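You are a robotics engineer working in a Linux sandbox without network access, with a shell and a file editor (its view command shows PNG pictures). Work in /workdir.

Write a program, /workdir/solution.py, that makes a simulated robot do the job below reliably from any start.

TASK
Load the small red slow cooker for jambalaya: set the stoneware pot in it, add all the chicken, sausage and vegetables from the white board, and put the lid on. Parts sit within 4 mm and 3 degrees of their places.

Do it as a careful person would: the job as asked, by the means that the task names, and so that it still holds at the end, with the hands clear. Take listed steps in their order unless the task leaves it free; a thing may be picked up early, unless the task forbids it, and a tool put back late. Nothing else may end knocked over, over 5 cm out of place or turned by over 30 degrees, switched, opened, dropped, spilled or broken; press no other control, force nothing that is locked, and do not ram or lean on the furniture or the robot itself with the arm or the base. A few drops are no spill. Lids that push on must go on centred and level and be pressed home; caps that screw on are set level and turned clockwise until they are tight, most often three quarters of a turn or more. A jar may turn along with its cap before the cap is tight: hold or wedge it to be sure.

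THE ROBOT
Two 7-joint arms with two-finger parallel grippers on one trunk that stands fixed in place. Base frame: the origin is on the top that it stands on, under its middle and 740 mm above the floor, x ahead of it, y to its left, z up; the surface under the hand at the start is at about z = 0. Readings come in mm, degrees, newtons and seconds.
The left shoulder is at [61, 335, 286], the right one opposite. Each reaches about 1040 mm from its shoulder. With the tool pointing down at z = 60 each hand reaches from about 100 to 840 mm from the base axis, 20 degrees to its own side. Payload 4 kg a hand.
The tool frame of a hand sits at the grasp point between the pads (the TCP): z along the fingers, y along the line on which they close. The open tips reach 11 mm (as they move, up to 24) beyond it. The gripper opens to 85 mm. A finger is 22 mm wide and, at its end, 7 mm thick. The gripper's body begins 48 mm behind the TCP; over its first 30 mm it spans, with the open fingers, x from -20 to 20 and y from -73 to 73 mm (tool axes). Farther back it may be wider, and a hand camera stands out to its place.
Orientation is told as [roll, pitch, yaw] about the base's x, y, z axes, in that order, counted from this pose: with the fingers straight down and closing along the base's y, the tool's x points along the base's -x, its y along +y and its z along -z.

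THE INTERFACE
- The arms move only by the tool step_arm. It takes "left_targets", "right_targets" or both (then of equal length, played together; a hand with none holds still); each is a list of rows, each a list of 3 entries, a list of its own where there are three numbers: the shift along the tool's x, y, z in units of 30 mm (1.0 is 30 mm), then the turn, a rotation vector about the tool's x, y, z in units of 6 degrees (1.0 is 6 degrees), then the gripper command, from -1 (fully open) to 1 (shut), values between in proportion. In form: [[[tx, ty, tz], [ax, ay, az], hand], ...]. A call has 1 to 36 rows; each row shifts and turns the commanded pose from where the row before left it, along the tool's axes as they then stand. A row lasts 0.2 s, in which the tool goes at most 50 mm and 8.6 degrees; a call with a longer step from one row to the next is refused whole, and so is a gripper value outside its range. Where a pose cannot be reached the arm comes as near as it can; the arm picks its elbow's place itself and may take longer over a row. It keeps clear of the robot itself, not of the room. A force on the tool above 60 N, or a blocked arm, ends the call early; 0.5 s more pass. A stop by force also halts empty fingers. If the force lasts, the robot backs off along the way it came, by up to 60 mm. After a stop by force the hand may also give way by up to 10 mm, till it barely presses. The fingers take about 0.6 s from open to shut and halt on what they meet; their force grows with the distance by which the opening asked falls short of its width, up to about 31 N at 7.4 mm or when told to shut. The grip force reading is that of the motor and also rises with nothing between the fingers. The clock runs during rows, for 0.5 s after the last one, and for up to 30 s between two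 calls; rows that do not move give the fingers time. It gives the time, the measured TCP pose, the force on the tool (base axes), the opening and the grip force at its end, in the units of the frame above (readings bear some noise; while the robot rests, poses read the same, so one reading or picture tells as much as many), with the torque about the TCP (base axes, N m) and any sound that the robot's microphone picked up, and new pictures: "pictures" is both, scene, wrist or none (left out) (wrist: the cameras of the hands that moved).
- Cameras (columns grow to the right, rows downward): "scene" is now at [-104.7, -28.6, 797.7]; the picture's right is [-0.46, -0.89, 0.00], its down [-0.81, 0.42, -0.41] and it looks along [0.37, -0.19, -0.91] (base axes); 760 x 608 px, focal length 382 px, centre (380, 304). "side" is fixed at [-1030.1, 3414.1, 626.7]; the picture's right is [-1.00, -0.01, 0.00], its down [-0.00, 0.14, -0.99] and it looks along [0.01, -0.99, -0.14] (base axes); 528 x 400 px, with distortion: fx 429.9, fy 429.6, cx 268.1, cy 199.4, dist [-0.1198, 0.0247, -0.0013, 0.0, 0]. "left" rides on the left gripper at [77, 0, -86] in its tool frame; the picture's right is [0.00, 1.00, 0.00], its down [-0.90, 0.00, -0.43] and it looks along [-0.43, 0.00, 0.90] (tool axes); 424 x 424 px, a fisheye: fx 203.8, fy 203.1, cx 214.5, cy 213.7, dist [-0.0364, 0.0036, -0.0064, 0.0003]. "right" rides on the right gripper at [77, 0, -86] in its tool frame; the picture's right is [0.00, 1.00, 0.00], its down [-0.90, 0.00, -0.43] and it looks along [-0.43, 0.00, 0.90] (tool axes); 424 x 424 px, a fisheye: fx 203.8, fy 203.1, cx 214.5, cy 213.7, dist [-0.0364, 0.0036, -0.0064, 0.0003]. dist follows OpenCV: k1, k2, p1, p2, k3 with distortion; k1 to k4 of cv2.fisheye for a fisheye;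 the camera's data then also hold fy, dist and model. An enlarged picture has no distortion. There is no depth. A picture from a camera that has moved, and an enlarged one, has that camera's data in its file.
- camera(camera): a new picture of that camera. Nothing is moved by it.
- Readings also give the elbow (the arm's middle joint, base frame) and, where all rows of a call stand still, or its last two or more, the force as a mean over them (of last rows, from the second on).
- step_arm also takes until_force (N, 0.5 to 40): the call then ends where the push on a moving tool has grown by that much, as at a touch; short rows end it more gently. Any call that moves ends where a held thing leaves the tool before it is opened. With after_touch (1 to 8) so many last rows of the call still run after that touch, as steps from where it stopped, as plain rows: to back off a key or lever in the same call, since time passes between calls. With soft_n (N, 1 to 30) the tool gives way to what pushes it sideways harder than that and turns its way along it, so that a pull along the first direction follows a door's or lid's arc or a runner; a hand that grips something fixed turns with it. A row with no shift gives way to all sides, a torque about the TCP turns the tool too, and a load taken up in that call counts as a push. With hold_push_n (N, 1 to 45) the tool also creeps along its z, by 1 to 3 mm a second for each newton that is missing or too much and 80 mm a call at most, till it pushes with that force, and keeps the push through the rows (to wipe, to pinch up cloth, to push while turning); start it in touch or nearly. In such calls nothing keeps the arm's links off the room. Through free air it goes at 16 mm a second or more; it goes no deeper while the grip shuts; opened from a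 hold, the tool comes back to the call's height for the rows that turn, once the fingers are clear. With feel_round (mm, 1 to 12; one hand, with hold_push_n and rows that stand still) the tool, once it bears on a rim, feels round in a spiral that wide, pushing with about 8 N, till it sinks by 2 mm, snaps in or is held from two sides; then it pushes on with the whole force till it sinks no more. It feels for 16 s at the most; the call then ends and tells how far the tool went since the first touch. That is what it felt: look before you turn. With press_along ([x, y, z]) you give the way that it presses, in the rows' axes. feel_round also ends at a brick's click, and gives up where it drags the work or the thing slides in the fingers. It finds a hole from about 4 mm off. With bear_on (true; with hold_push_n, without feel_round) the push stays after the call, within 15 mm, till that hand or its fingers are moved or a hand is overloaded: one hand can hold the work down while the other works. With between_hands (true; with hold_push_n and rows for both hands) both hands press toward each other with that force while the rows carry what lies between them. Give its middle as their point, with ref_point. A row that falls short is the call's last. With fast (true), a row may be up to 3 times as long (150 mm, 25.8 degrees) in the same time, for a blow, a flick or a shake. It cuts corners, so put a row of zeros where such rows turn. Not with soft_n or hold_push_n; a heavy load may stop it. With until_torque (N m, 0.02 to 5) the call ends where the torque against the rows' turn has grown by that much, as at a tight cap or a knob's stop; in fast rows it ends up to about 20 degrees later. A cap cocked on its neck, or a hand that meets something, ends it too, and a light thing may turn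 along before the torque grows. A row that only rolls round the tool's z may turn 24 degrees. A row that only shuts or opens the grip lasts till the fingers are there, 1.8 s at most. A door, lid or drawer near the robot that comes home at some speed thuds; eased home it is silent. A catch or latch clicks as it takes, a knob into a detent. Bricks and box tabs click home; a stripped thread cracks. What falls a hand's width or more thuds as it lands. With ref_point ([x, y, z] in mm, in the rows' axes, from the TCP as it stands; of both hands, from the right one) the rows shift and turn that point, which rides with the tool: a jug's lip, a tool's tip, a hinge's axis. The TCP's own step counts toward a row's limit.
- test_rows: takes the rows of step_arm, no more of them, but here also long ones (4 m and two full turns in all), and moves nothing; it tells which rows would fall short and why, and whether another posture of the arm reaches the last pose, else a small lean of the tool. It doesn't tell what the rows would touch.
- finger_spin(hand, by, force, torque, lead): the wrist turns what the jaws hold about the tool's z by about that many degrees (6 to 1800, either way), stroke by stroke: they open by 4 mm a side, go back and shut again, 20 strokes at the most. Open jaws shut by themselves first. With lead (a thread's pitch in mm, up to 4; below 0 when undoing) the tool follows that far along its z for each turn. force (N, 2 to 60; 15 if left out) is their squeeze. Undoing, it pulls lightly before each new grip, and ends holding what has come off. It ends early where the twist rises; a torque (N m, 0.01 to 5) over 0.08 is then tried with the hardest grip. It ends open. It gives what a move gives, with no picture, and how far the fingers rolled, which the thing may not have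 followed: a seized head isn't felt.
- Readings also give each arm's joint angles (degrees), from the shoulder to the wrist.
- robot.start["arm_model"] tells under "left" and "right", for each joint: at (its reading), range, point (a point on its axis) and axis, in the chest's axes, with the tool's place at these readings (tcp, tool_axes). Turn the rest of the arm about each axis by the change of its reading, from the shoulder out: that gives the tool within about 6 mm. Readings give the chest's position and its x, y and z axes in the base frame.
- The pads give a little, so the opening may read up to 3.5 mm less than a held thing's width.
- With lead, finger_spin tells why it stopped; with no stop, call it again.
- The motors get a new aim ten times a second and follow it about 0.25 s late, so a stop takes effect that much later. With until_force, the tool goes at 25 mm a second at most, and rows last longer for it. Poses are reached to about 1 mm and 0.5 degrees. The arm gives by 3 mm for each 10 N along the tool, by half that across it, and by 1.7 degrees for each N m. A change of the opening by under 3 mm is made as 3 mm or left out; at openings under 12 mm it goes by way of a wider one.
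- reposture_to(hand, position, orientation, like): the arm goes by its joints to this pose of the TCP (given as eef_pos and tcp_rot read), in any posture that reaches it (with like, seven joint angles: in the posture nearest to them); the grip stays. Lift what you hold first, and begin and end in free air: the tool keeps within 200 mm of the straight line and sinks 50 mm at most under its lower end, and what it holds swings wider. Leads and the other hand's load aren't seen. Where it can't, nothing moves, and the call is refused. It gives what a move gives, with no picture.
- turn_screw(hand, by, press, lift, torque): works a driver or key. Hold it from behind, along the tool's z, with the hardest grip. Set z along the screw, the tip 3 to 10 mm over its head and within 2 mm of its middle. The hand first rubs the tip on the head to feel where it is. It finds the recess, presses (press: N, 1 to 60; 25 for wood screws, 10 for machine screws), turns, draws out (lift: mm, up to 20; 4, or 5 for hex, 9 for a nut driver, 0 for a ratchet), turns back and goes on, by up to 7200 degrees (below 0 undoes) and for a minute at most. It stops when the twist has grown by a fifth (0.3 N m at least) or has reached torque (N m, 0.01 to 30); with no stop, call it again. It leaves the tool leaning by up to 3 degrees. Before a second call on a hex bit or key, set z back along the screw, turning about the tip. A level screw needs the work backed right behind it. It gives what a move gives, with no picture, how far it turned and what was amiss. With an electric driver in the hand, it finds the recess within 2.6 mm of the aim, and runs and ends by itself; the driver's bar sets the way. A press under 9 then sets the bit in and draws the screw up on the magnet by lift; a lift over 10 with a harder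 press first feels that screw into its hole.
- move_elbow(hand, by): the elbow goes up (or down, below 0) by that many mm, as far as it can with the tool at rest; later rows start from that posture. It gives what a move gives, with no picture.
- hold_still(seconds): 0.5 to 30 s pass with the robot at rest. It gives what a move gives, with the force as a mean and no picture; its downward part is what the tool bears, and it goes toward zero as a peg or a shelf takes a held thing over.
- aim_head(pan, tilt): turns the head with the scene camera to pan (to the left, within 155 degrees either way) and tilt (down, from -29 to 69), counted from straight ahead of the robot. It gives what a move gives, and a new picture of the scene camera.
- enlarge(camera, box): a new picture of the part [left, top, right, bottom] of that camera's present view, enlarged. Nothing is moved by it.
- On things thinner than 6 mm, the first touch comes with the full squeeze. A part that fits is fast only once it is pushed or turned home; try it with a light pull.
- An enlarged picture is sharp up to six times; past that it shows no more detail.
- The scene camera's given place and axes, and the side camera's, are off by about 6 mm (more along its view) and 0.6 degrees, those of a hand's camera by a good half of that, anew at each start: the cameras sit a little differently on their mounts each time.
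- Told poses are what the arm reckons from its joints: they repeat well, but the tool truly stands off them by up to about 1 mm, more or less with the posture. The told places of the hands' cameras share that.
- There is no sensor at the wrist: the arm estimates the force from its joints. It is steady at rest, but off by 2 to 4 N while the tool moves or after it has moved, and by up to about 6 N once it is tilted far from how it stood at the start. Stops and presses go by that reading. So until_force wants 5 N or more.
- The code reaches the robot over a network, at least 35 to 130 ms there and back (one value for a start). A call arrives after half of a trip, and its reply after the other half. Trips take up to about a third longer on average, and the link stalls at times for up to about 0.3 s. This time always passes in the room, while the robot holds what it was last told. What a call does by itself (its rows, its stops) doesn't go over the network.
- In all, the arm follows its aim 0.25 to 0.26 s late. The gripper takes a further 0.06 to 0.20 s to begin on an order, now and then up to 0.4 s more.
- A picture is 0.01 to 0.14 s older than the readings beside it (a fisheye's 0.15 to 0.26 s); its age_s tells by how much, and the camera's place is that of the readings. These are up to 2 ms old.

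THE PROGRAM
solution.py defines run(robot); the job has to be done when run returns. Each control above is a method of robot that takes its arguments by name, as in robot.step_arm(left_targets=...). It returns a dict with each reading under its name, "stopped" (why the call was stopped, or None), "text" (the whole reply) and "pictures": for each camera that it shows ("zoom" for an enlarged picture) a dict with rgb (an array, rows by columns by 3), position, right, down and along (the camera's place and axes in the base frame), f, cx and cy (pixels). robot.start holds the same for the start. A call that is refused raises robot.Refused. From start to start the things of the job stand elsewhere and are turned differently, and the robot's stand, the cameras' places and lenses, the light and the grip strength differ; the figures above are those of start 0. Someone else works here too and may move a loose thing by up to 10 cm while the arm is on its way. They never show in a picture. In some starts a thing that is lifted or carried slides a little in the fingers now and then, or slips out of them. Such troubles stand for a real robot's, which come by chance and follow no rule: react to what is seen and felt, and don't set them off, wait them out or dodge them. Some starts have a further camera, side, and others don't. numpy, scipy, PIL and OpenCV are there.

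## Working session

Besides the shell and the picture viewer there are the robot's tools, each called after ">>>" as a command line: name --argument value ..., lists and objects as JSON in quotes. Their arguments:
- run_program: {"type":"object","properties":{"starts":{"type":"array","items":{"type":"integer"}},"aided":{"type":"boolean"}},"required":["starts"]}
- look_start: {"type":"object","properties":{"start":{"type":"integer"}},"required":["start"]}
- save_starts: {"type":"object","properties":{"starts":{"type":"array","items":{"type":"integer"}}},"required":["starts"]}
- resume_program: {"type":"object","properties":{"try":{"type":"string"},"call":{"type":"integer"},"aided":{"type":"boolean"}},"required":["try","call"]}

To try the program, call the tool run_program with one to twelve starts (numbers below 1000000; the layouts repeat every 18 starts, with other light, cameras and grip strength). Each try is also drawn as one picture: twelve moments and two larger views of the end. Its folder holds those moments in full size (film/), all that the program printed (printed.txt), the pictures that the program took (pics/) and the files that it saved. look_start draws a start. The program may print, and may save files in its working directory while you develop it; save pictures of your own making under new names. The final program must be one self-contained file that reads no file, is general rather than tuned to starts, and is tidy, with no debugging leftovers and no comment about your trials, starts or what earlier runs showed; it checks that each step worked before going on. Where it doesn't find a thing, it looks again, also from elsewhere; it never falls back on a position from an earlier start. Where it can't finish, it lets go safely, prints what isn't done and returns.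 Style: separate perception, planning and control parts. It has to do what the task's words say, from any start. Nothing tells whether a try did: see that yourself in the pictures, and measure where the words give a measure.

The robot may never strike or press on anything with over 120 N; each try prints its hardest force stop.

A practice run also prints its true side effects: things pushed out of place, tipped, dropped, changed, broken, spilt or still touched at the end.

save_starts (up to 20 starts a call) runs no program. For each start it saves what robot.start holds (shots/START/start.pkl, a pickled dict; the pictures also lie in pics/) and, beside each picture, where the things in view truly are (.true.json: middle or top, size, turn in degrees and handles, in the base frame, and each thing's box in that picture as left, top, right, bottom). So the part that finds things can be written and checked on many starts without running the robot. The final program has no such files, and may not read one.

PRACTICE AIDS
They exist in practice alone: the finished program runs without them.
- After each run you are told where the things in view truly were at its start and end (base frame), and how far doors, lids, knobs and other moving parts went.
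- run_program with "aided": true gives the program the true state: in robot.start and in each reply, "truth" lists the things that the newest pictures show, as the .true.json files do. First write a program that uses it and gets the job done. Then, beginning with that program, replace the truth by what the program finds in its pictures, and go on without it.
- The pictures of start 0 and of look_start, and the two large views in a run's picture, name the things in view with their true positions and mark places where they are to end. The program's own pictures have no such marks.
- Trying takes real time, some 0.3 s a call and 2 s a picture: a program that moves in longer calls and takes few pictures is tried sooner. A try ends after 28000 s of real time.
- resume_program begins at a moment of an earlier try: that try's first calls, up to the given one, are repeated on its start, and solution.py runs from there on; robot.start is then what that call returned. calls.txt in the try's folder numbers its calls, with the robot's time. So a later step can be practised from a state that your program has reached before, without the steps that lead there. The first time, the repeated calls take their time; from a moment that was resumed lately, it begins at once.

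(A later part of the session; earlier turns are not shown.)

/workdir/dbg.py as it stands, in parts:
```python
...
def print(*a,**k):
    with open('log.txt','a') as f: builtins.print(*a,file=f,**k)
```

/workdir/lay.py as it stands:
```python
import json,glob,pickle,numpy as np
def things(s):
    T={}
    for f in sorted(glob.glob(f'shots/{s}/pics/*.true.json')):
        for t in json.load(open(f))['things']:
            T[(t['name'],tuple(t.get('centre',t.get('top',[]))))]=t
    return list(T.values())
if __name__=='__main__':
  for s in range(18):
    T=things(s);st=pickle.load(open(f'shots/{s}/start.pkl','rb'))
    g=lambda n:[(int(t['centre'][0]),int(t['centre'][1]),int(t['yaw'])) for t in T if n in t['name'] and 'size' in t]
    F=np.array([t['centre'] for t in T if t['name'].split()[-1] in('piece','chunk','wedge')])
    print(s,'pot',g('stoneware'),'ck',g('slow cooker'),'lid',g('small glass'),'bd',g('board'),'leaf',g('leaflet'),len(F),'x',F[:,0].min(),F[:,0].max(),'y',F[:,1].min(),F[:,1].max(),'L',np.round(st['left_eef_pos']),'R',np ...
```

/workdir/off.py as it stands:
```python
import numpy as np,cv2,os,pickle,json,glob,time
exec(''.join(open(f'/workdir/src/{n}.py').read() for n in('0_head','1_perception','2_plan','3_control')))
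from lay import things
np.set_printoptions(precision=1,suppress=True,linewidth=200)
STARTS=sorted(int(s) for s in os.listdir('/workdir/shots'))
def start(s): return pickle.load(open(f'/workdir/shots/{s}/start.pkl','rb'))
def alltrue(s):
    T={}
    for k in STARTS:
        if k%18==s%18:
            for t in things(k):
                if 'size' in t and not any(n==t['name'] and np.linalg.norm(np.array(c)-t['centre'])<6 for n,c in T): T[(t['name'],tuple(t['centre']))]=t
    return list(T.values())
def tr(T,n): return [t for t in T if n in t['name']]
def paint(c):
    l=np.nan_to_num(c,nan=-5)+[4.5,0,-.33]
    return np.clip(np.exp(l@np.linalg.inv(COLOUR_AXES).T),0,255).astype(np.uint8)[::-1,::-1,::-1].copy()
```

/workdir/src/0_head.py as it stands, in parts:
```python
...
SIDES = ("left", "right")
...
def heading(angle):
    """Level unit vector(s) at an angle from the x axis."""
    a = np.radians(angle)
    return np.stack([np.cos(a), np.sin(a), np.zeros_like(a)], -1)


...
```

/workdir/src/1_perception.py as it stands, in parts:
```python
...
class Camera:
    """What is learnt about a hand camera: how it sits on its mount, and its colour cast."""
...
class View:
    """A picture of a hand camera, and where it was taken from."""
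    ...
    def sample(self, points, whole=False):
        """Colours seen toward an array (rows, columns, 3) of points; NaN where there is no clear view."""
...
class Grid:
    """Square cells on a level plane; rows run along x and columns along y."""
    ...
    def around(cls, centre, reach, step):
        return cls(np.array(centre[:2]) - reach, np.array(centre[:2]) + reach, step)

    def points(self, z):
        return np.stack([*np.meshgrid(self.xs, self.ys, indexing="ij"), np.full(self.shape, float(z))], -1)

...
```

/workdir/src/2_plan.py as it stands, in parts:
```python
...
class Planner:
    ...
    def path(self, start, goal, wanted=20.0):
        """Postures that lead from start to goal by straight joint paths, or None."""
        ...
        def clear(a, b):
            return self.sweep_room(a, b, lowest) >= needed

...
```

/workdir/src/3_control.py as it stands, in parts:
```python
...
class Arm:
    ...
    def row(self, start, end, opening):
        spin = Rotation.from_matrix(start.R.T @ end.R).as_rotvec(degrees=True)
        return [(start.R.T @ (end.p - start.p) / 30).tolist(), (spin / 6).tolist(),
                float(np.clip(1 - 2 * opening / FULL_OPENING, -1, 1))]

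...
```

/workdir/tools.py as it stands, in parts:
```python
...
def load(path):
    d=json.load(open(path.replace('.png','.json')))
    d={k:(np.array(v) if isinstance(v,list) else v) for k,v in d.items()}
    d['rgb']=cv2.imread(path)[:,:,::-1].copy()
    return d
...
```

View /workdir/v/a.png

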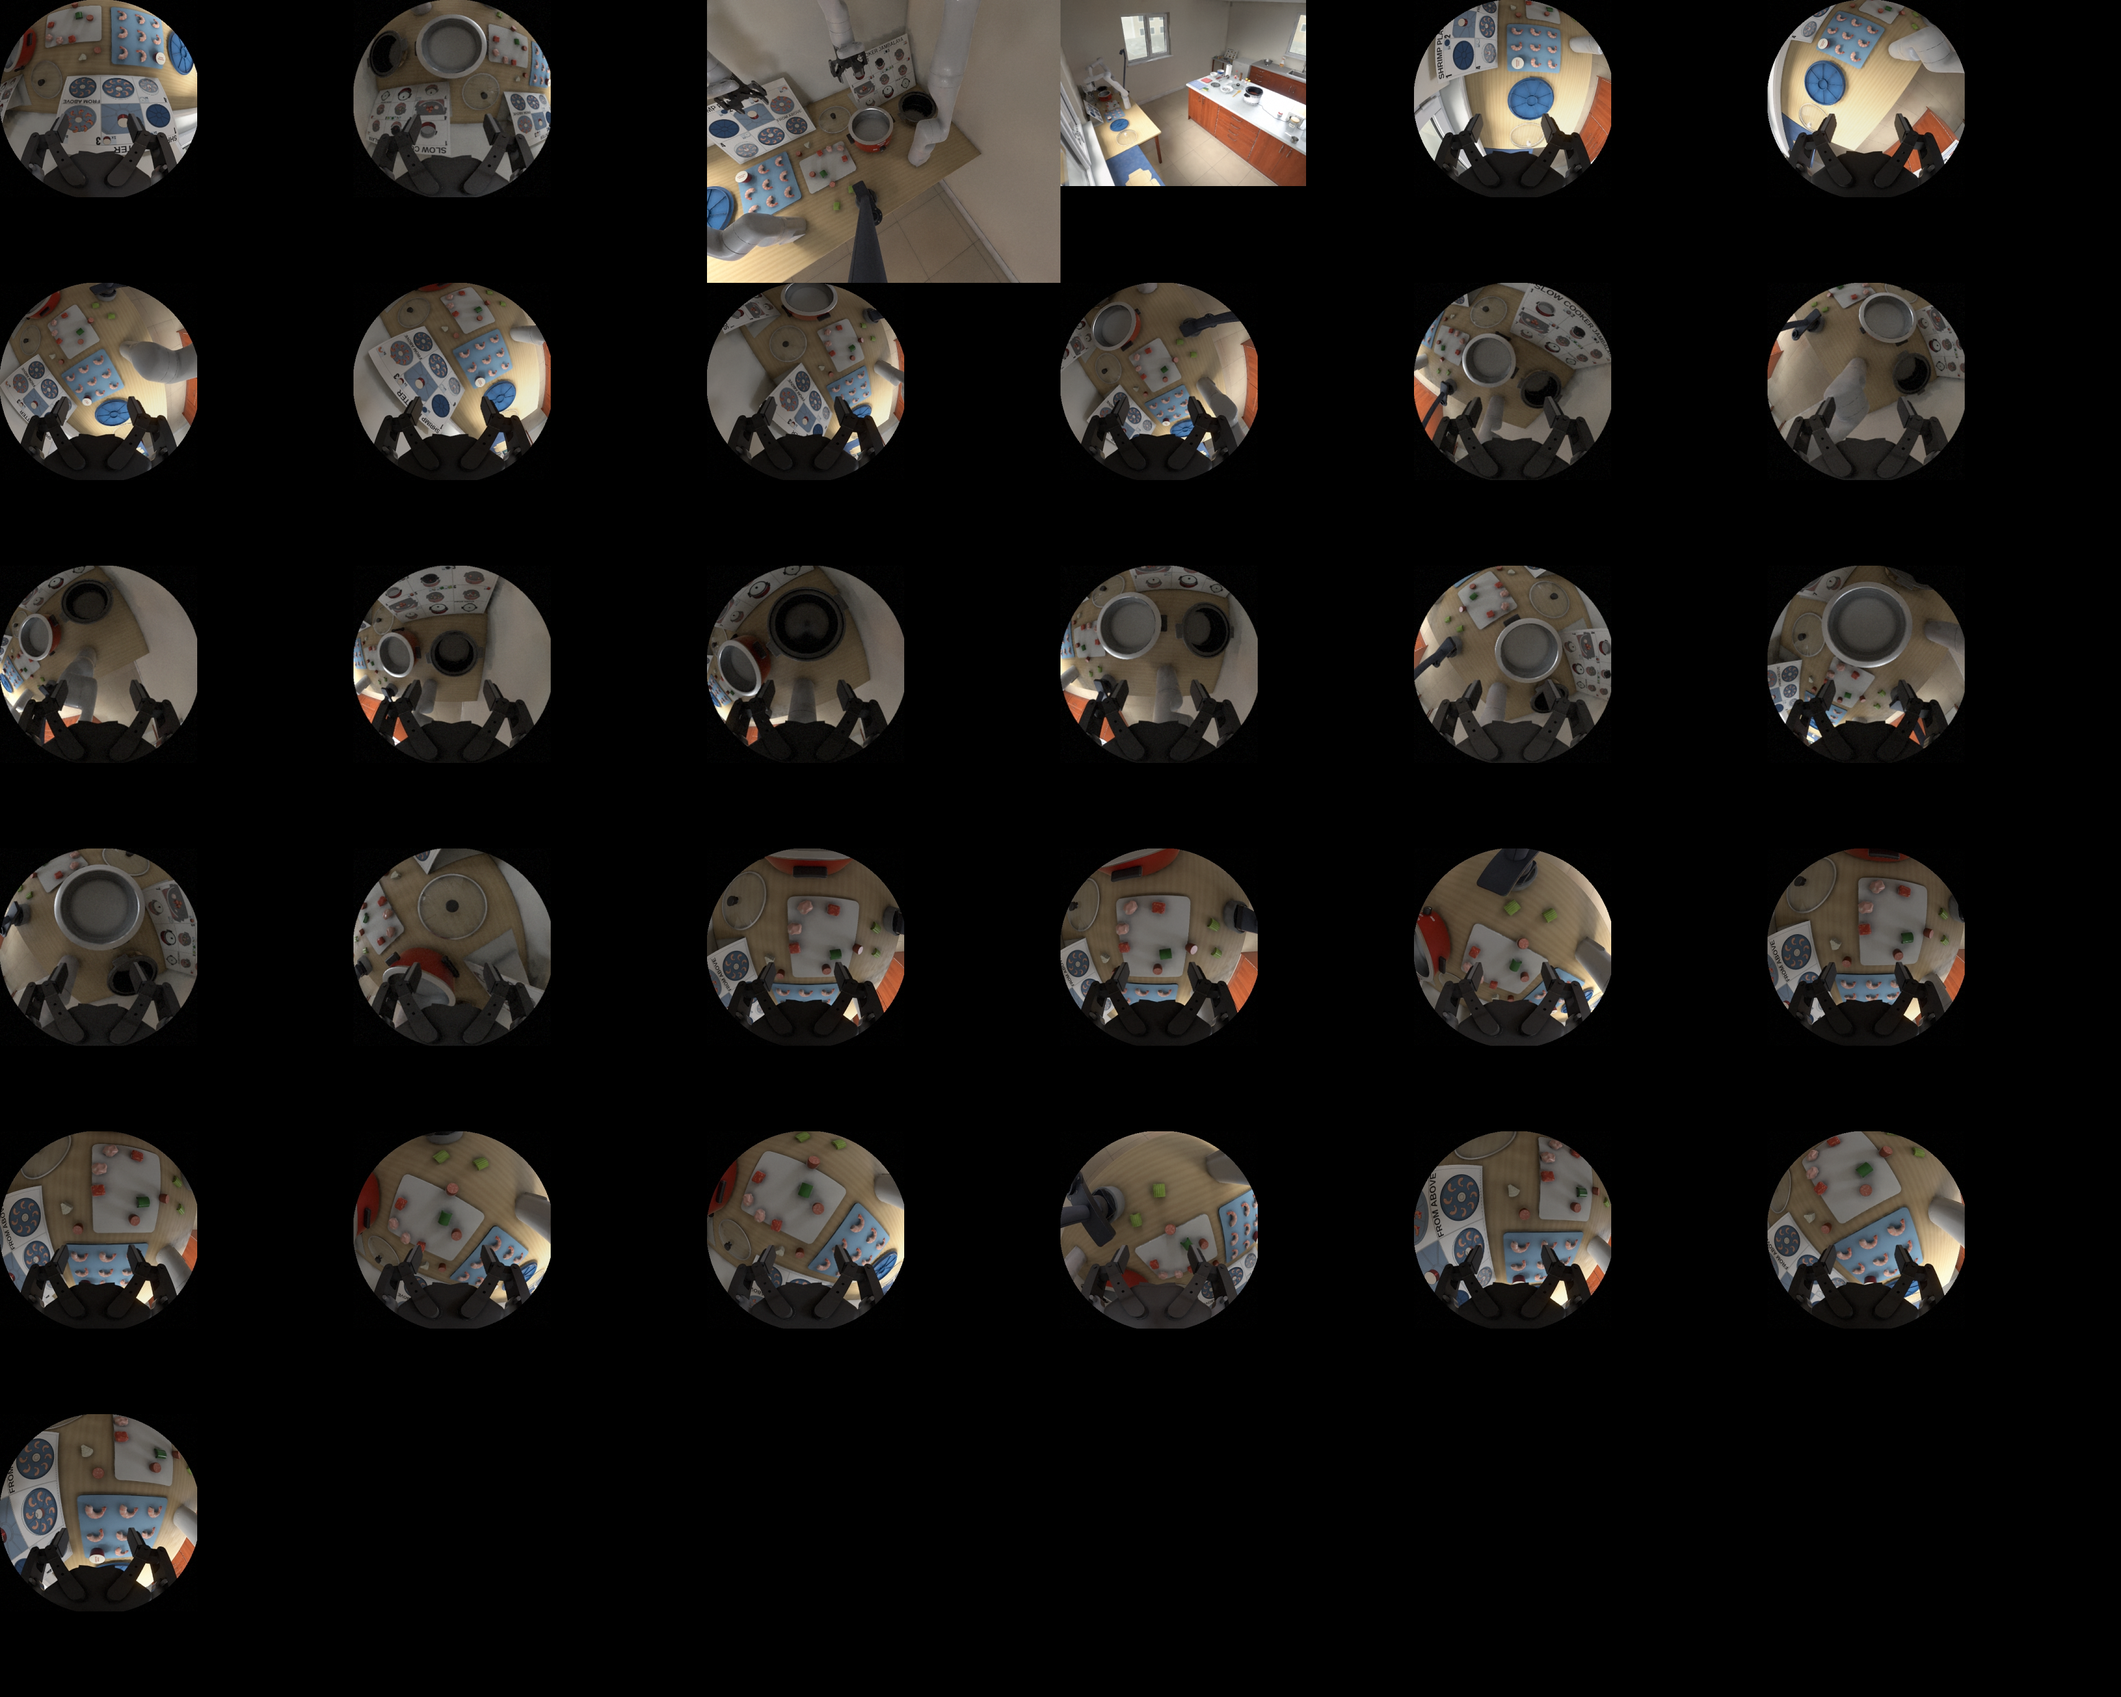

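>>> run_program --starts '[19,20,21,40,24,26,11,13,32,35]' --aided true

```text
start 19: the program ran to its end; ended at 127 s after 82 calls; force stops 0; side effects: none; picture: runs/012_start19/film.png
truly, at the start (base frame, mm): small red slow cooker middle [356.0, -140.0, 59.0], turned -90.0 degrees; black stoneware pot middle [320.0, -481.0, 48.0], turned -138.0 degrees; chicken piece middle [358.0, 97.0, 20.0], turned 115.0 degrees; chicken piece middle [262.0, 32.0, 20.0], turned 78.0 degrees; tomato chunk middle [469.0, 212.0, 10.0], turned -81.0 degrees; tomato chunk middle [372.0, 170.0, 18.0], turned -26.0 degrees; celery piece middle [269.0, 108.0, 17.0], turned 108.0 degrees; celery piece middle [315.0, 300.0, 14.0], turned 143.0 degrees; bell pepper piece middle [144.0, 157.0, 9.0], turned -33.0 degrees; onion wedge middle [138.0, 90.0, 10.0], turned -171.0 degrees; sausage piece middle [159.0, 9.0, 12.0], turned 48.0 degrees; sausage piece middle [177.0, -172.0, 12.0], turned 61.0 degrees; sausage piece middle [102.0, 229.0, 12.0], turned -134.0 degrees; small glass lid middle [567.0, 5.0, 26.0], turned -99.0 degrees; shrimp platter leaflet middle [642.0, 335.0, 133.0], turned -90.0 degrees; cooked shrimp middle [449.0, 359.0, 16.0], turned -5.0 degrees
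truly, at the end (base frame, mm): small red slow cooker middle [356.0, -140.0, 59.0], turned -90.0 degrees; black stoneware pot middle [320.0, -481.0, 48.0], turned -138.0 degrees; chicken piece middle [358.0, 97.0, 20.0], turned 115.0 degrees; tomato chunk middle [469.0, 212.0, 10.0], turned -81.0 degrees; tomato chunk middle [372.0, 170.0, 18.0], turned -26.0 degrees; celery piece middle [269.0, 108.0, 17.0], turned 108.0 degrees; celery piece middle [315.0, 300.0, 14.0], turned 143.0 degrees; bell pepper piece middle [144.0, 157.0, 9.0], turned -33.0 degrees; onion wedge middle [138.0, 90.0, 10.0], turned -171.0 degrees; sausage piece middle [159.0, 9.0, 12.0], turned 48.0 degrees; sausage piece middle [102.0, 229.0, 12.0], turned -134.0 degrees; small glass lid middle [567.0, 5.0, 26.0], turned -99.0 degrees; cooked shrimp middle [268.0, 359.0, 16.0], turned 5.0 degrees; cooked shrimp middle [268.0, 442.0, 16.0], turned 20.0 degrees; cooked shrimp middle [359.0, 359.0, 16.0], turned -10.0 degrees; cooked shrimp middle [358.0, 443.0, 16.0], turned 10.0 degrees
truly, parts that move: small cooker dial turns from 0 (shut) to 180 (open) degrees: 0 at the start, 0 to 0 on the way, 0 at the end

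start 20: the program crashed; ended at 114 s after 75 calls; force stops 0; side effects: none; picture: runs/012_start20/film.png
truly, at the start (base frame, mm): small red slow cooker middle [304.0, -392.0, 59.0], turned -83.0 degrees; black stoneware pot middle [242.0, -705.0, 48.0], turned -7.0 degrees; chicken piece middle [112.0, -51.0, 12.0], turned 10.0 degrees; chicken piece middle [110.0, -236.0, 12.0], turned 31.0 degrees; tomato chunk middle [475.0, -31.0, 10.0], turned -91.0 degrees; tomato chunk middle [372.0, -9.0, 18.0], turned 81.0 degrees; celery piece middle [44.0, -160.0, 9.0], turned -65.0 degrees; celery piece middle [370.0, -81.0, 17.0], turned 139.0 degrees; bell pepper piece middle [286.0, -155.0, 17.0], turned -51.0 degrees; onion wedge middle [308.0, -76.0, 18.0], turned 136.0 degrees; sausage piece middle [289.0, -12.0, 20.0], turned -147.0 degrees; sausage piece middle [157.0, 42.0, 12.0], turned -97.0 degrees; sausage piece middle [217.0, -93.0, 20.0], turned -65.0 degrees; small glass lid middle [554.0, -243.0, 26.0], turned -90.0 degrees; jambalaya leaflet middle [620.0, -619.0, 133.0], turned -90.0 degrees; shrimp platter leaflet middle [642.0, 85.0, 133.0], turned -90.0 degrees
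truly, at the end (base frame, mm): small red slow cooker middle [304.0, -392.0, 59.0], turned -83.0 degrees; black stoneware pot middle [242.0, -705.0, 48.0], turned -7.0 degrees; chicken piece middle [112.0, -51.0, 12.0], turned 10.0 degrees; tomato chunk middle [475.0, -31.0, 10.0], turned -91.0 degrees; tomato chunk middle [372.0, -9.0, 18.0], turned 81.0 degrees; celery piece middle [44.0, -160.0, 9.0], turned -65.0 degrees; celery piece middle [370.0, -81.0, 17.0], turned 139.0 degrees; bell pepper piece middle [286.0, -155.0, 17.0], turned -51.0 degrees; onion wedge middle [308.0, -76.0, 18.0], turned 136.0 degrees; sausage piece middle [289.0, -12.0, 20.0], turned -147.0 degrees; sausage piece middle [157.0, 42.0, 12.0], turned -97.0 degrees; sausage piece middle [217.0, -93.0, 20.0], turned -65.0 degrees; small glass lid middle [554.0, -243.0, 26.0], turned -90.0 degrees; cooked shrimp middle [358.0, 192.0, 16.0], turned 10.0 degrees; cooked shrimp middle [359.0, 109.0, 16.0], turned -10.0 degrees; blue cutting board middle [358.0, 190.0, 4.0], turned -90.0 degrees
truly, parts that move: small cooker dial turns from 0 (shut) to 180 (open) degrees: 0 at the start, 0 to 0 on the way, 0 at the end
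Traceback (most recent call last):
  File "solution.py", line 862, in run
    job.look_from(R if t['centre'][1]<-40 else L,at_height(t['centre'],235))
    ~~~~~~~~~~~~~^^^^^^^^^^^^^^^^^^^^^^^^^^^^^^^^^^^^^^^^^^^^^^^^^^^^^^^^^^^
  File "solution.py", line 788, in look_from
    if self.go(arm, [camera_pose(eye, pointing_down(yaw)) for yaw in yaws], safe=safe) is None:
       ~~~~~~~^^^^^^^^^^^^^^^^^^^^^^^^^^^^^^^^^^^^^^^^^^^^^^^^^^^^^^^^^^^^^^^^^^^^^^^^
  File "solution.py", line 768, in go
    plan = self.planner(arm).choose(arm.q, [[pose] for pose in poses], costs, wanted=30.0, safe=safe)
  File "solution.py", line 577, in choose
    path = [] if by_rows[j] else self.path(raised[0], q[j])
                                 ~~~~~~~~~^^^^^^^^^^^^^^^^^
  File "solution.py", line 552, in path
    firsts += [via] * first
              ~~~~~~^~~~~~~
TypeError: can't multiply sequence by non-int of type 'numpy.bool'

start 21: the program ran to its end; ended at 137 s after 90 calls; force stops 0; side effects: none; picture: runs/012_start21/film.png
truly, at the start (base frame, mm): small red slow cooker middle [264.0, -250.0, 59.0], turned -86.0 degrees; black stoneware pot middle [265.0, -552.0, 48.0], turned -100.0 degrees; chicken piece middle [198.0, -63.0, 20.0], turned 152.0 degrees; chicken piece middle [334.0, 127.0, 20.0], turned -157.0 degrees; tomato chunk middle [274.0, 4.0, 18.0], turned 18.0 degrees; tomato chunk middle [423.0, 145.0, 10.0], turned -81.0 degrees; celery piece middle [187.0, 5.0, 17.0], turned 144.0 degrees; celery piece middle [252.0, 197.0, 13.0], turned -108.0 degrees; bell pepper piece middle [433.0, 85.0, 9.0], turned 118.0 degrees; onion wedge middle [44.0, -142.0, 10.0], turned 40.0 degrees; sausage piece middle [108.0, 53.0, 12.0], turned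 -92.0 degrees; sausage piece middle [343.0, 18.0, 20.0], turned 120.0 degrees; sausage piece middle [317.0, 183.0, 17.0], turned 116.0 degrees; small glass lid middle [509.0, -95.0, 26.0], turned -81.0 degrees; jambalaya leaflet middle [579.0, -447.0, 133.0], turned -85.0 degrees; white cutting board middle [256.0, 48.0, 4.0], turned -90.0 degrees
truly, at the end (base frame, mm): small red slow cooker middle [264.0, -250.0, 59.0], turned -86.0 degrees; black stoneware pot middle [265.0, -552.0, 48.0], turned -100.0 degrees; chicken piece middle [198.0, -63.0, 20.0], turned 152.0 degrees; chicken piece middle [334.0, 127.0, 20.0], turned -157.0 degrees; tomato chunk middle [274.0, 4.0, 18.0], turned 18.0 degrees; tomato chunk middle [423.0, 145.0, 10.0], turned -81.0 degrees; celery piece middle [187.0, 5.0, 17.0], turned 144.0 degrees; celery piece middle [252.0, 197.0, 13.0], turned -108.0 degrees; bell pepper piece middle [433.0, 85.0, 9.0], turned 118.0 degrees; onion wedge middle [44.0, -142.0, 10.0], turned 40.0 degrees; sausage piece middle [108.0, 53.0, 12.0], turned -92.0 degrees; sausage piece middle [343.0, 18.0, 20.0], turned 120.0 degrees; sausage piece middle [317.0, 183.0, 17.0], turned 116.0 degrees; small glass lid middle [509.0, -95.0, 26.0], turned -81.0 degrees; cooked shrimp middle [218.0, 259.0, 16.0], turned 5.0 degrees; white cutting board middle [256.0, 48.0, 4.0], turned -90.0 degrees
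truly, parts that move: small cooker dial turns from 0 (shut) to 180 (open) degrees: 0 at the start, 0 to 0 on the way, 0 at the end

start 40: the program ran to its end; ended at 128 s after 85 calls; force stops 0; side effects: none; picture: runs/012_start40/film.png
truly, at the start (base frame, mm): small red slow cooker middle [356.0, -290.0, 59.0], turned -90.0 degrees; black stoneware pot middle [368.0, -611.0, 48.0], turned 26.0 degrees; chicken piece middle [505.0, 79.0, 12.0], turned -125.0 degrees; chicken piece middle [75.0, 91.0, 12.0], turned 89.0 degrees; tomato chunk middle [130.0, 200.0, 10.0], turned 83.0 degrees; tomato chunk middle [105.0, -101.0, 10.0], turned -60.0 degrees; celery piece middle [318.0, 143.0, 9.0], turned 97.0 degrees; celery piece middle [172.0, -258.0, 9.0], turned -1.0 degrees; bell pepper piece middle [178.0, -68.0, 9.0], turned -2.0 degrees; onion wedge middle [372.0, -27.0, 18.0], turned 30.0 degrees; sausage piece middle [294.0, -50.0, 20.0], turned 90.0 degrees; sausage piece middle [412.0, 115.0, 16.0], turned 128.0 degrees; sausage piece middle [294.0, 0.0, 20.0], turned 64.0 degrees; small glass lid middle [548.0, -149.0, 26.0], turned -100.0 degrees; shrimp platter leaflet middle [642.0, 185.0, 133.0], turned -90.0 degrees; small cooker dial middle [227.0, -290.0, 49.0], turned to 0.0 degrees (shut 0.0, open 180.0)
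truly, at the end (base frame, mm): small red slow cooker middle [356.0, -290.0, 59.0], turned -90.0 degrees; black stoneware pot middle [368.0, -611.0, 48.0], turned 26.0 degrees; chicken piece middle [505.0, 79.0, 12.0], turned -125.0 degrees; chicken piece middle [75.0, 91.0, 12.0], turned 89.0 degrees; tomato chunk middle [130.0, 200.0, 10.0], turned 83.0 degrees; tomato chunk middle [105.0, -101.0, 10.0], turned -60.0 degrees; celery piece middle [318.0, 143.0, 9.0], turned 97.0 degrees; celery piece middle [172.0, -258.0, 9.0], turned -1.0 degrees; bell pepper piece middle [178.0, -68.0, 9.0], turned -2.0 degrees; onion wedge middle [372.0, -27.0, 18.0], turned 30.0 degrees; sausage piece middle [294.0, -50.0, 20.0], turned 90.0 degrees; sausage piece middle [412.0, 115.0, 16.0], turned 128.0 degrees; sausage piece middle [294.0, 0.0, 20.0], turned 64.0 degrees; small glass lid middle [548.0, -149.0, 26.0], turned -100.0 degrees; cooked shrimp middle [268.0, 209.0, 16.0], turned 5.0 degrees; cooked shrimp middle [359.0, 209.0, 16.0], turned -10.0 degrees
truly, parts that move: small cooker dial turns from 0 (shut) to 180 (open) degrees: 0 at the start, 0 to 0 on the way, 0 at the end

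start 24: the program ran to its end; ended at 153 s after 96 calls; force stops 0; side effects: none; picture: runs/012_start24/film.png
truly, at the start (base frame, mm): small red slow cooker middle [306.0, -240.0, 59.0], turned -90.0 degrees; black stoneware pot middle [263.0, -520.0, 48.0], turned 11.0 degrees; chicken piece middle [165.0, 113.0, 20.0], turned -58.0 degrees; chicken piece middle [417.0, 168.0, 12.0], turned 123.0 degrees; tomato chunk middle [300.0, -74.0, 18.0], turned 97.0 degrees; tomato chunk middle [92.0, -33.0, 10.0], turned 65.0 degrees; celery piece middle [232.0, -53.0, 17.0], turned 49.0 degrees; celery piece middle [98.0, 196.0, 9.0], turned 39.0 degrees; bell pepper piece middle [449.0, 106.0, 9.0], turned 134.0 degrees; onion wedge middle [103.0, 25.0, 10.0], turned -88.0 degrees; sausage piece middle [241.0, 6.0, 20.0], turned -115.0 degrees; sausage piece middle [93.0, -147.0, 12.0], turned -33.0 degrees; sausage piece middle [8.0, 120.0, 12.0], turned 89.0 degrees; small glass lid middle [541.0, -111.0, 26.0], turned -87.0 degrees; jambalaya leaflet middle [586.0, -452.0, 133.0], turned -94.0 degrees; shrimp platter leaflet middle [592.0, 235.0, 133.0], turned -90.0 degrees
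truly, at the end (base frame, mm): small red slow cooker middle [306.0, -240.0, 59.0], turned -90.0 degrees; black stoneware pot middle [263.0, -520.0, 48.0], turned 11.0 degrees; chicken piece middle [165.0, 113.0, 20.0], turned -58.0 degrees; chicken piece middle [417.0, 168.0, 12.0], turned 123.0 degrees; tomato chunk middle [92.0, -33.0, 10.0], turned 65.0 degrees; celery piece middle [232.0, -53.0, 17.0], turned 49.0 degrees; celery piece middle [98.0, 196.0, 9.0], turned 39.0 degrees; bell pepper piece middle [449.0, 106.0, 9.0], turned 134.0 degrees; onion wedge middle [103.0, 25.0, 10.0], turned -88.0 degrees; sausage piece middle [241.0, 6.0, 20.0], turned -115.0 degrees; sausage piece middle [93.0, -147.0, 12.0], turned -33.0 degrees; sausage piece middle [8.0, 120.0, 12.0], turned 89.0 degrees; small glass lid middle [541.0, -111.0, 26.0], turned -87.0 degrees; cooked shrimp middle [309.0, 259.0, 16.0], turned -10.0 degrees; white cutting board middle [256.0, 48.0, 4.0], turned -90.0 degrees; cooked shrimp middle [399.0, 259.0, 16.0], turned -5.0 degrees
truly, parts that move: small cooker dial turns from 0 (shut) to 180 (open) degrees: 0 at the start, 0 to 0 on the way, 0 at the end

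start 26: the program crashed; ended at 40 s after 20 calls; force stops 0; side effects: none; picture: runs/012_start26/film.png
truly, at the start (base frame, mm): small red slow cooker middle [356.0, -290.0, 59.0], turned -90.0 degrees; black stoneware pot middle [217.0, -573.0, 48.0], turned -170.0 degrees; chicken piece middle [467.0, 14.0, 12.0], turned 139.0 degrees; chicken piece middle [137.0, -130.0, 12.0], turned 5.0 degrees; tomato chunk middle [462.0, 94.0, 10.0], turned -177.0 degrees; tomato chunk middle [392.0, -59.0, 18.0], turned -89.0 degrees; celery piece middle [363.0, 83.0, 17.0], turned 4.0 degrees; celery piece middle [146.0, 130.0, 9.0], turned 53.0 degrees; bell pepper piece middle [124.0, -53.0, 9.0], turned -143.0 degrees; onion wedge middle [143.0, -195.0, 10.0], turned 98.0 degrees; sausage piece middle [214.0, 51.0, 20.0], turned -95.0 degrees; sausage piece middle [357.0, 27.0, 20.0], turned -28.0 degrees; sausage piece middle [195.0, -252.0, 12.0], turned 69.0 degrees; small glass lid middle [574.0, -150.0, 26.0], turned -95.0 degrees; jambalaya leaflet middle [606.0, -487.0, 133.0], turned -93.0 degrees; small cooker dial middle [227.0, -290.0, 49.0], turned to 0.0 degrees (shut 0.0, open 180.0)
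truly, at the end (base frame, mm): small red slow cooker middle [356.0, -290.0, 59.0], turned -90.0 degrees; black stoneware pot middle [217.0, -573.0, 48.0], turned -170.0 degrees; chicken piece middle [467.0, 14.0, 12.0], turned 139.0 degrees; chicken piece middle [137.0, -130.0, 12.0], turned 5.0 degrees; tomato chunk middle [462.0, 94.0, 10.0], turned -177.0 degrees; tomato chunk middle [392.0, -59.0, 18.0], turned -89.0 degrees; celery piece middle [363.0, 83.0, 17.0], turned 4.0 degrees; celery piece middle [146.0, 130.0, 9.0], turned 53.0 degrees; bell pepper piece middle [124.0, -53.0, 9.0], turned -143.0 degrees; onion wedge middle [143.0, -195.0, 10.0], turned 98.0 degrees; sausage piece middle [214.0, 51.0, 20.0], turned -95.0 degrees; sausage piece middle [357.0, 27.0, 20.0], turned -28.0 degrees; sausage piece middle [195.0, -252.0, 12.0], turned 69.0 degrees; small glass lid middle [574.0, -150.0, 26.0], turned -95.0 degrees; small cooker dial middle [227.0, -290.0, 49.0], turned to 0.0 degrees (shut 0.0, open 180.0); jambalaya leaflet middle [606.0, -487.0, 133.0], turned -93.0 degrees
truly, parts that move: small cooker dial turns from 0 (shut) to 180 (open) degrees: 0 at the start, 0 to 0 on the way, 0 at the end
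Traceback (most recent call last):
  File "solution.py", line 847, in run
    job.survey();print('survey',time.time()-t0,job.walls)
    ~~~~~~~~~~^^
  File "solution.py", line 797, in survey
    view = self.look_from(self.arms[side], np.array([x, y, 470.0]), safe=330)
  File "solution.py", line 788, in look_from
    if self.go(arm, [camera_pose(eye, pointing_down(yaw)) for yaw in yaws], safe=safe) is None:
       ~~~~~~~^^^^^^^^^^^^^^^^^^^^^^^^^^^^^^^^^^^^^^^^^^^^^^^^^^^^^^^^^^^^^^^^^^^^^^^^
  File "solution.py", line 768, in go
    plan = self.planner(arm).choose(arm.q, [[pose] for pose in poses], costs, wanted=30.0, safe=safe)
  File "solution.py", line 577, in choose
    path = [] if by_rows[j] else self.path(raised[0], q[j])
                                 ~~~~~~~~~^^^^^^^^^^^^^^^^^
  File "solution.py", line 552, in path
    firsts += [via] * first
              ~~~~~~^~~~~~~
TypeError: can't multiply sequence by non-int of type 'numpy.bool'

start 11: the program ran to its end; ended at 141 s after 94 calls; force stops 0; side effects: none; picture: runs/012_start11/film.png
truly, at the start (base frame, mm): small red slow cooker middle [301.0, -284.0, 59.0], turned -88.0 degrees; black stoneware pot middle [320.0, -592.0, 48.0], turned 9.0 degrees; chicken piece middle [177.0, -20.0, 20.0], turned -36.0 degrees; chicken piece middle [91.0, -160.0, 12.0], turned 8.0 degrees; tomato chunk middle [284.0, 2.0, 18.0], turned -97.0 degrees; tomato chunk middle [78.0, 105.0, 10.0], turned 113.0 degrees; celery piece middle [179.0, 107.0, 17.0], turned -8.0 degrees; celery piece middle [403.0, 116.0, 9.0], turned -156.0 degrees; bell pepper piece middle [240.0, 115.0, 17.0], turned -38.0 degrees; onion wedge middle [225.0, 51.0, 18.0], turned 173.0 degrees; sausage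 piece middle [3.0, 93.0, 12.0], turned 44.0 degrees; sausage piece middle [96.0, -36.0, 12.0], turned 49.0 degrees; sausage piece middle [425.0, 22.0, 12.0], turned 144.0 degrees; small glass lid middle [523.0, -157.0, 26.0], turned -90.0 degrees; jambalaya leaflet middle [584.0, -493.0, 133.0], turned -92.0 degrees; shrimp platter leaflet middle [592.0, 185.0, 133.0], turned -90.0 degrees
truly, at the end (base frame, mm): small red slow cooker middle [301.0, -284.0, 59.0], turned -88.0 degrees; black stoneware pot middle [320.0, -592.0, 48.0], turned 9.0 degrees; chicken piece middle [177.0, -20.0, 20.0], turned -36.0 degrees; chicken piece middle [91.0, -160.0, 12.0], turned 8.0 degrees; tomato chunk middle [284.0, 2.0, 18.0], turned -97.0 degrees; tomato chunk middle [78.0, 105.0, 10.0], turned 113.0 degrees; celery piece middle [179.0, 107.0, 17.0], turned -8.0 degrees; celery piece middle [403.0, 116.0, 9.0], turned -156.0 degrees; bell pepper piece middle [240.0, 115.0, 17.0], turned -38.0 degrees; onion wedge middle [225.0, 51.0, 18.0], turned 173.0 degrees; sausage piece middle [3.0, 93.0, 12.0], turned 44.0 degrees; sausage piece middle [96.0, -36.0, 12.0], turned 49.0 degrees; sausage piece middle [425.0, 22.0, 12.0], turned 144.0 degrees; small glass lid middle [523.0, -157.0, 26.0], turned -90.0 degrees; cooked shrimp middle [399.0, 209.0, 16.0], turned -5.0 degrees; cooked shrimp middle [309.0, 209.0, 16.0], turned -10.0 degrees
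truly, parts that move: small cooker dial turns from 0 (shut) to 180 (open) degrees: 0 at the start, 0 to 0 on the way, 0 at the end

start 13: the program ran to its end; ended at 155 s after 90 calls; force stops 0; side effects: none; picture: runs/012_start13/film.png
truly, at the start (base frame, mm): small red slow cooker middle [310.0, -291.0, 59.0], turned -84.0 degrees; black stoneware pot middle [387.0, -570.0, 48.0], turned 2.0 degrees; chicken piece middle [325.0, 147.0, 12.0], turned 179.0 degrees; chicken piece middle [81.0, -46.0, 12.0], turned 12.0 degrees; tomato chunk middle [129.0, 9.0, 10.0], turned 155.0 degrees; tomato chunk middle [414.0, 18.0, 14.0], turned -142.0 degrees; celery piece middle [100.0, -163.0, 9.0], turned -38.0 degrees; celery piece middle [353.0, -39.0, 17.0], turned 81.0 degrees; bell pepper piece middle [336.0, -92.0, 17.0], turned 75.0 degrees; onion wedge middle [411.0, -42.0, 15.0], turned -152.0 degrees; sausage piece middle [298.0, 83.0, 20.0], turned 105.0 degrees; sausage piece middle [85.0, 93.0, 12.0], turned -178.0 degrees; sausage piece middle [476.0, -6.0, 12.0], turned -52.0 degrees; small glass lid middle [582.0, -147.0, 26.0], turned 93.0 degrees; jambalaya leaflet middle [643.0, -478.0, 133.0], turned -89.0 degrees; small cooker dial middle [182.0, -304.0, 49.0], turned to 0.0 degrees (shut 0.0, open 180.0)
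truly, at the end (base frame, mm): small red slow cooker middle [310.0, -291.0, 59.0], turned -84.0 degrees; black stoneware pot middle [387.0, -570.0, 48.0], turned 2.0 degrees; chicken piece middle [325.0, 147.0, 12.0], turned 179.0 degrees; chicken piece middle [81.0, -46.0, 12.0], turned 12.0 degrees; tomato chunk middle [129.0, 9.0, 10.0], turned 155.0 degrees; tomato chunk middle [414.0, 18.0, 14.0], turned -142.0 degrees; celery piece middle [100.0, -163.0, 9.0], turned -38.0 degrees; celery piece middle [353.0, -39.0, 17.0], turned 81.0 degrees; bell pepper piece middle [336.0, -92.0, 17.0], turned 75.0 degrees; onion wedge middle [411.0, -42.0, 15.0], turned -152.0 degrees; sausage piece middle [298.0, 83.0, 20.0], turned 105.0 degrees; sausage piece middle [85.0, 93.0, 12.0], turned -178.0 degrees; sausage piece middle [476.0, -6.0, 12.0], turned -52.0 degrees; small glass lid middle [582.0, -147.0, 26.0], turned 93.0 degrees; cooked shrimp middle [359.0, 209.0, 16.0], turned -10.0 degrees; cooked shrimp middle [268.0, 209.0, 16.0], turned 5.0 degrees
truly, parts that move: small cooker dial turns from 0 (shut) to 180 (open) degrees: 0 at the start, 0 to 0 on the way, 0 at the end

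start 32: the program ran to its end; ended at 142 s after 88 calls; force stops 0; side effects: none; picture: runs/012_start32/film.png
truly, at the start (base frame, mm): small red slow cooker middle [351.0, -252.0, 59.0], turned -90.0 degrees; black stoneware pot middle [372.0, -535.0, 48.0], turned -10.0 degrees; chicken piece middle [272.0, 181.0, 18.0], turned 81.0 degrees; chicken piece middle [394.0, 28.0, 20.0], turned -76.0 degrees; tomato chunk middle [492.0, 76.0, 10.0], turned -117.0 degrees; tomato chunk middle [453.0, 135.0, 10.0], turned 8.0 degrees; celery piece middle [464.0, 189.0, 9.0], turned 45.0 degrees; celery piece middle [263.0, 81.0, 17.0], turned -60.0 degrees; bell pepper piece middle [106.0, 45.0, 9.0], turned -7.0 degrees; onion wedge middle [141.0, 199.0, 10.0], turned -101.0 degrees; sausage piece middle [216.0, 145.0, 20.0], turned 168.0 degrees; sausage piece middle [329.0, -23.0, 20.0], turned 23.0 degrees; sausage piece middle [175.0, -206.0, 12.0], turned 47.0 degrees; small glass lid middle [576.0, -101.0, 26.0], turned -99.0 degrees; shrimp platter leaflet middle [642.0, 235.0, 133.0], turned -90.0 degrees; jambalaya leaflet middle [642.0, -440.0, 133.0], turned -90.0 degrees
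truly, at the end (base frame, mm): small red slow cooker middle [351.0, -252.0, 59.0], turned -90.0 degrees; black stoneware pot middle [372.0, -535.0, 48.0], turned -10.0 degrees; chicken piece middle [272.0, 181.0, 18.0], turned 81.0 degrees; chicken piece middle [394.0, 28.0, 20.0], turned -76.0 degrees; tomato chunk middle [492.0, 76.0, 10.0], turned -117.0 degrees; tomato chunk middle [453.0, 135.0, 10.0], turned 8.0 degrees; celery piece middle [464.0, 189.0, 9.0], turned 45.0 degrees; celery piece middle [263.0, 81.0, 17.0], turned -60.0 degrees; bell pepper piece middle [106.0, 45.0, 9.0], turned -7.0 degrees; onion wedge middle [141.0, 199.0, 10.0], turned -101.0 degrees; sausage piece middle [216.0, 145.0, 20.0], turned 168.0 degrees; sausage piece middle [329.0, -23.0, 20.0], turned 23.0 degrees; sausage piece middle [175.0, -206.0, 12.0], turned 47.0 degrees; small glass lid middle [576.0, -101.0, 26.0], turned -99.0 degrees; cooked shrimp middle [449.0, 259.0, 16.0], turned -5.0 degrees; cooked shrimp middle [447.0, 342.0, 16.0], turned 30.0 degrees
truly, parts that move: small cooker dial turns from 0 (shut) to 180 (open) degrees: 0 at the start, 0 to 0 on the way, 0 at the end

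start 35: the program ran to its end; ended at 120 s after 89 calls; force stops 0; side effects: none; picture: runs/012_start35/film.png
truly, at the start (base frame, mm): small red slow cooker middle [234.0, -592.0, 59.0], turned -171.0 degrees; black stoneware pot middle [304.0, -911.0, 48.0], turned 144.0 degrees; chicken piece middle [298.0, -335.0, 20.0], turned 13.0 degrees; chicken piece middle [375.0, -219.0, 20.0], turned 110.0 degrees; tomato chunk middle [442.0, -194.0, 10.0], turned 71.0 degrees; tomato chunk middle [261.0, -407.0, 18.0], turned 0.0 degrees; celery piece middle [192.0, -321.0, 13.0], turned -118.0 degrees; celery piece middle [463.0, -298.0, 9.0], turned -164.0 degrees; bell pepper piece middle [159.0, -156.0, 9.0], turned -89.0 degrees; onion wedge middle [451.0, -615.0, 10.0], turned 113.0 degrees; sausage piece middle [123.0, -222.0, 12.0], turned -87.0 degrees; sausage piece middle [387.0, -337.0, 20.0], turned 145.0 degrees; sausage piece middle [262.0, -209.0, 20.0], turned 135.0 degrees; small glass lid middle [604.0, -450.0, 26.0], turned -81.0 degrees; small cooker dial middle [214.0, -464.0, 49.0], turned to 0.0 degrees (shut 0.0, open 180.0); shrimp platter leaflet middle [642.0, -115.0, 133.0], turned -90.0 degrees
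truly, at the end (base frame, mm): small red slow cooker middle [234.0, -592.0, 59.0], turned -171.0 degrees; black stoneware pot middle [304.0, -911.0, 48.0], turned 144.0 degrees; chicken piece middle [298.0, -335.0, 20.0], turned 13.0 degrees; chicken piece middle [375.0, -219.0, 20.0], turned 110.0 degrees; tomato chunk middle [442.0, -194.0, 10.0], turned 71.0 degrees; tomato chunk middle [261.0, -407.0, 18.0], turned 0.0 degrees; celery piece middle [192.0, -321.0, 13.0], turned -118.0 degrees; celery piece middle [463.0, -298.0, 9.0], turned -164.0 degrees; bell pepper piece middle [159.0, -156.0, 9.0], turned -89.0 degrees; onion wedge middle [451.0, -615.0, 10.0], turned 113.0 degrees; sausage piece middle [123.0, -222.0, 12.0], turned -87.0 degrees; sausage piece middle [387.0, -337.0, 20.0], turned 145.0 degrees; sausage piece middle [262.0, -209.0, 20.0], turned 135.0 degrees; small glass lid middle [604.0, -450.0, 26.0], turned -81.0 degrees; cooked shrimp middle [268.0, -91.0, 16.0], turned 5.0 degrees; white cutting board middle [306.0, -302.0, 4.0], turned -90.0 degrees
truly, parts that move: small cooker dial turns from 0 (shut) to 180 (open) degrees: 0 at the start, 0 to 0 on the way, 0 at the end
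```

```bash
cd /workdir && sed -i 's/return self.sweep_room(a, b, lowest) >= needed/return bool(self.sweep_room(a, b, lowest) >= needed)/' src/2_plan.py && cat >> off.py <<'E'
def loadpic(f):
    d=json.load(open(f.replace('.png','.json')));d['rgb']=cv2.imread(f)[:,:,::-1].copy();return d
def loadrun(d):
    s=int(d.split('start')[-1]);cams={h:Camera() for h in SIDES};out=[]
    fs=[f for f in sorted(glob.glob(d+'/pics/*.png'),key=lambda f:int(os.path.basename(f).split('_')[0])) if f.endswith(('left.png','right.png'))]
    m=json.load(open(d+'/meta.json'));tags=['start']*2+m['tags']
    for f,t in zip(fs,tags):
        h='left' if 'left' in f else 'right';v=View(loadpic(f),cams[h]);v.tag=t;v.side=h;v.file=f;out.append(v)
    return s,out,m['things']
RUNS=[d for d in sorted(glob.glob('/workdir/runs/01[123]_*')) if os.path.exists(d+'/meta.json')]
def food(T): return [t for t in T if t['name'].split()[-1] in('piece','chunk','wedge')]
E
cat > t1.py <<'E'
from off import *
rows=[]
for d in RUNS:
    s,V,T=loadrun(d);row=[]
    for t in sorted(food(T),key=lambda t:t['name']):
        c=np.array(t['centre']);v=min([v for v in V if v.tag!='start'],key=lambda v:np.linalg.norm(v.eye-c))
        im=paint(v.sample(Grid.around(c,35,.5).points(c[2]+3)))
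        a=heading(t['yaw'])*25
        cv2.line(im,(int(70-a[1]*2),int(70-a[0]*2)),(int(70-a[1]*2.6),int(70-a[0]*2.6)),(0,255,255),1);cv2.circle(im,(70,70),1,(255,255,0),-1)
        cv2.putText(im,f"{s} t{t['tilt']}",(2,12),0,.4,(255,255,255));row.append(im)
    rows.append(np.hstack(row+[im*0]*(11-len(row))))
cv2.imwrite('v/a.png',np.vstack(rows))
print({t['name']:t['size'] for t in T})
E
python t1.py
```

```text
{'small red slow cooker': [268.0, 240.0, 118.0], 'black stoneware pot': [254.0, 216.0, 96.0], 'chicken piece': [34.0, 29.0, 24.0], 'tomato chunk': [30.0, 27.0, 21.0], 'celery piece': [32.0, 30.0, 18.0], 'bell pepper piece': [32.0, 30.0, 18.0], 'onion wedge': [31.0, 29.0, 21.0], 'sausage piece': [28.0, 28.0, 24.0], 'small glass lid': [192.0, 192.0, 51.0], 'cocktail sauce cup': [56.0, 56.0, 36.0], 'cooked shrimp': [56.0, 36.0, 16.0], 'shrimp platter leaflet': [420.0, 193.0, 265.0], 'white cutting board': [250.0, 190.0, 8.0], 'blue shrimp platter': [268.0, 268.0, 24.0], 'jambalaya leaflet': [420.0, 193.0, 265.0]}
```

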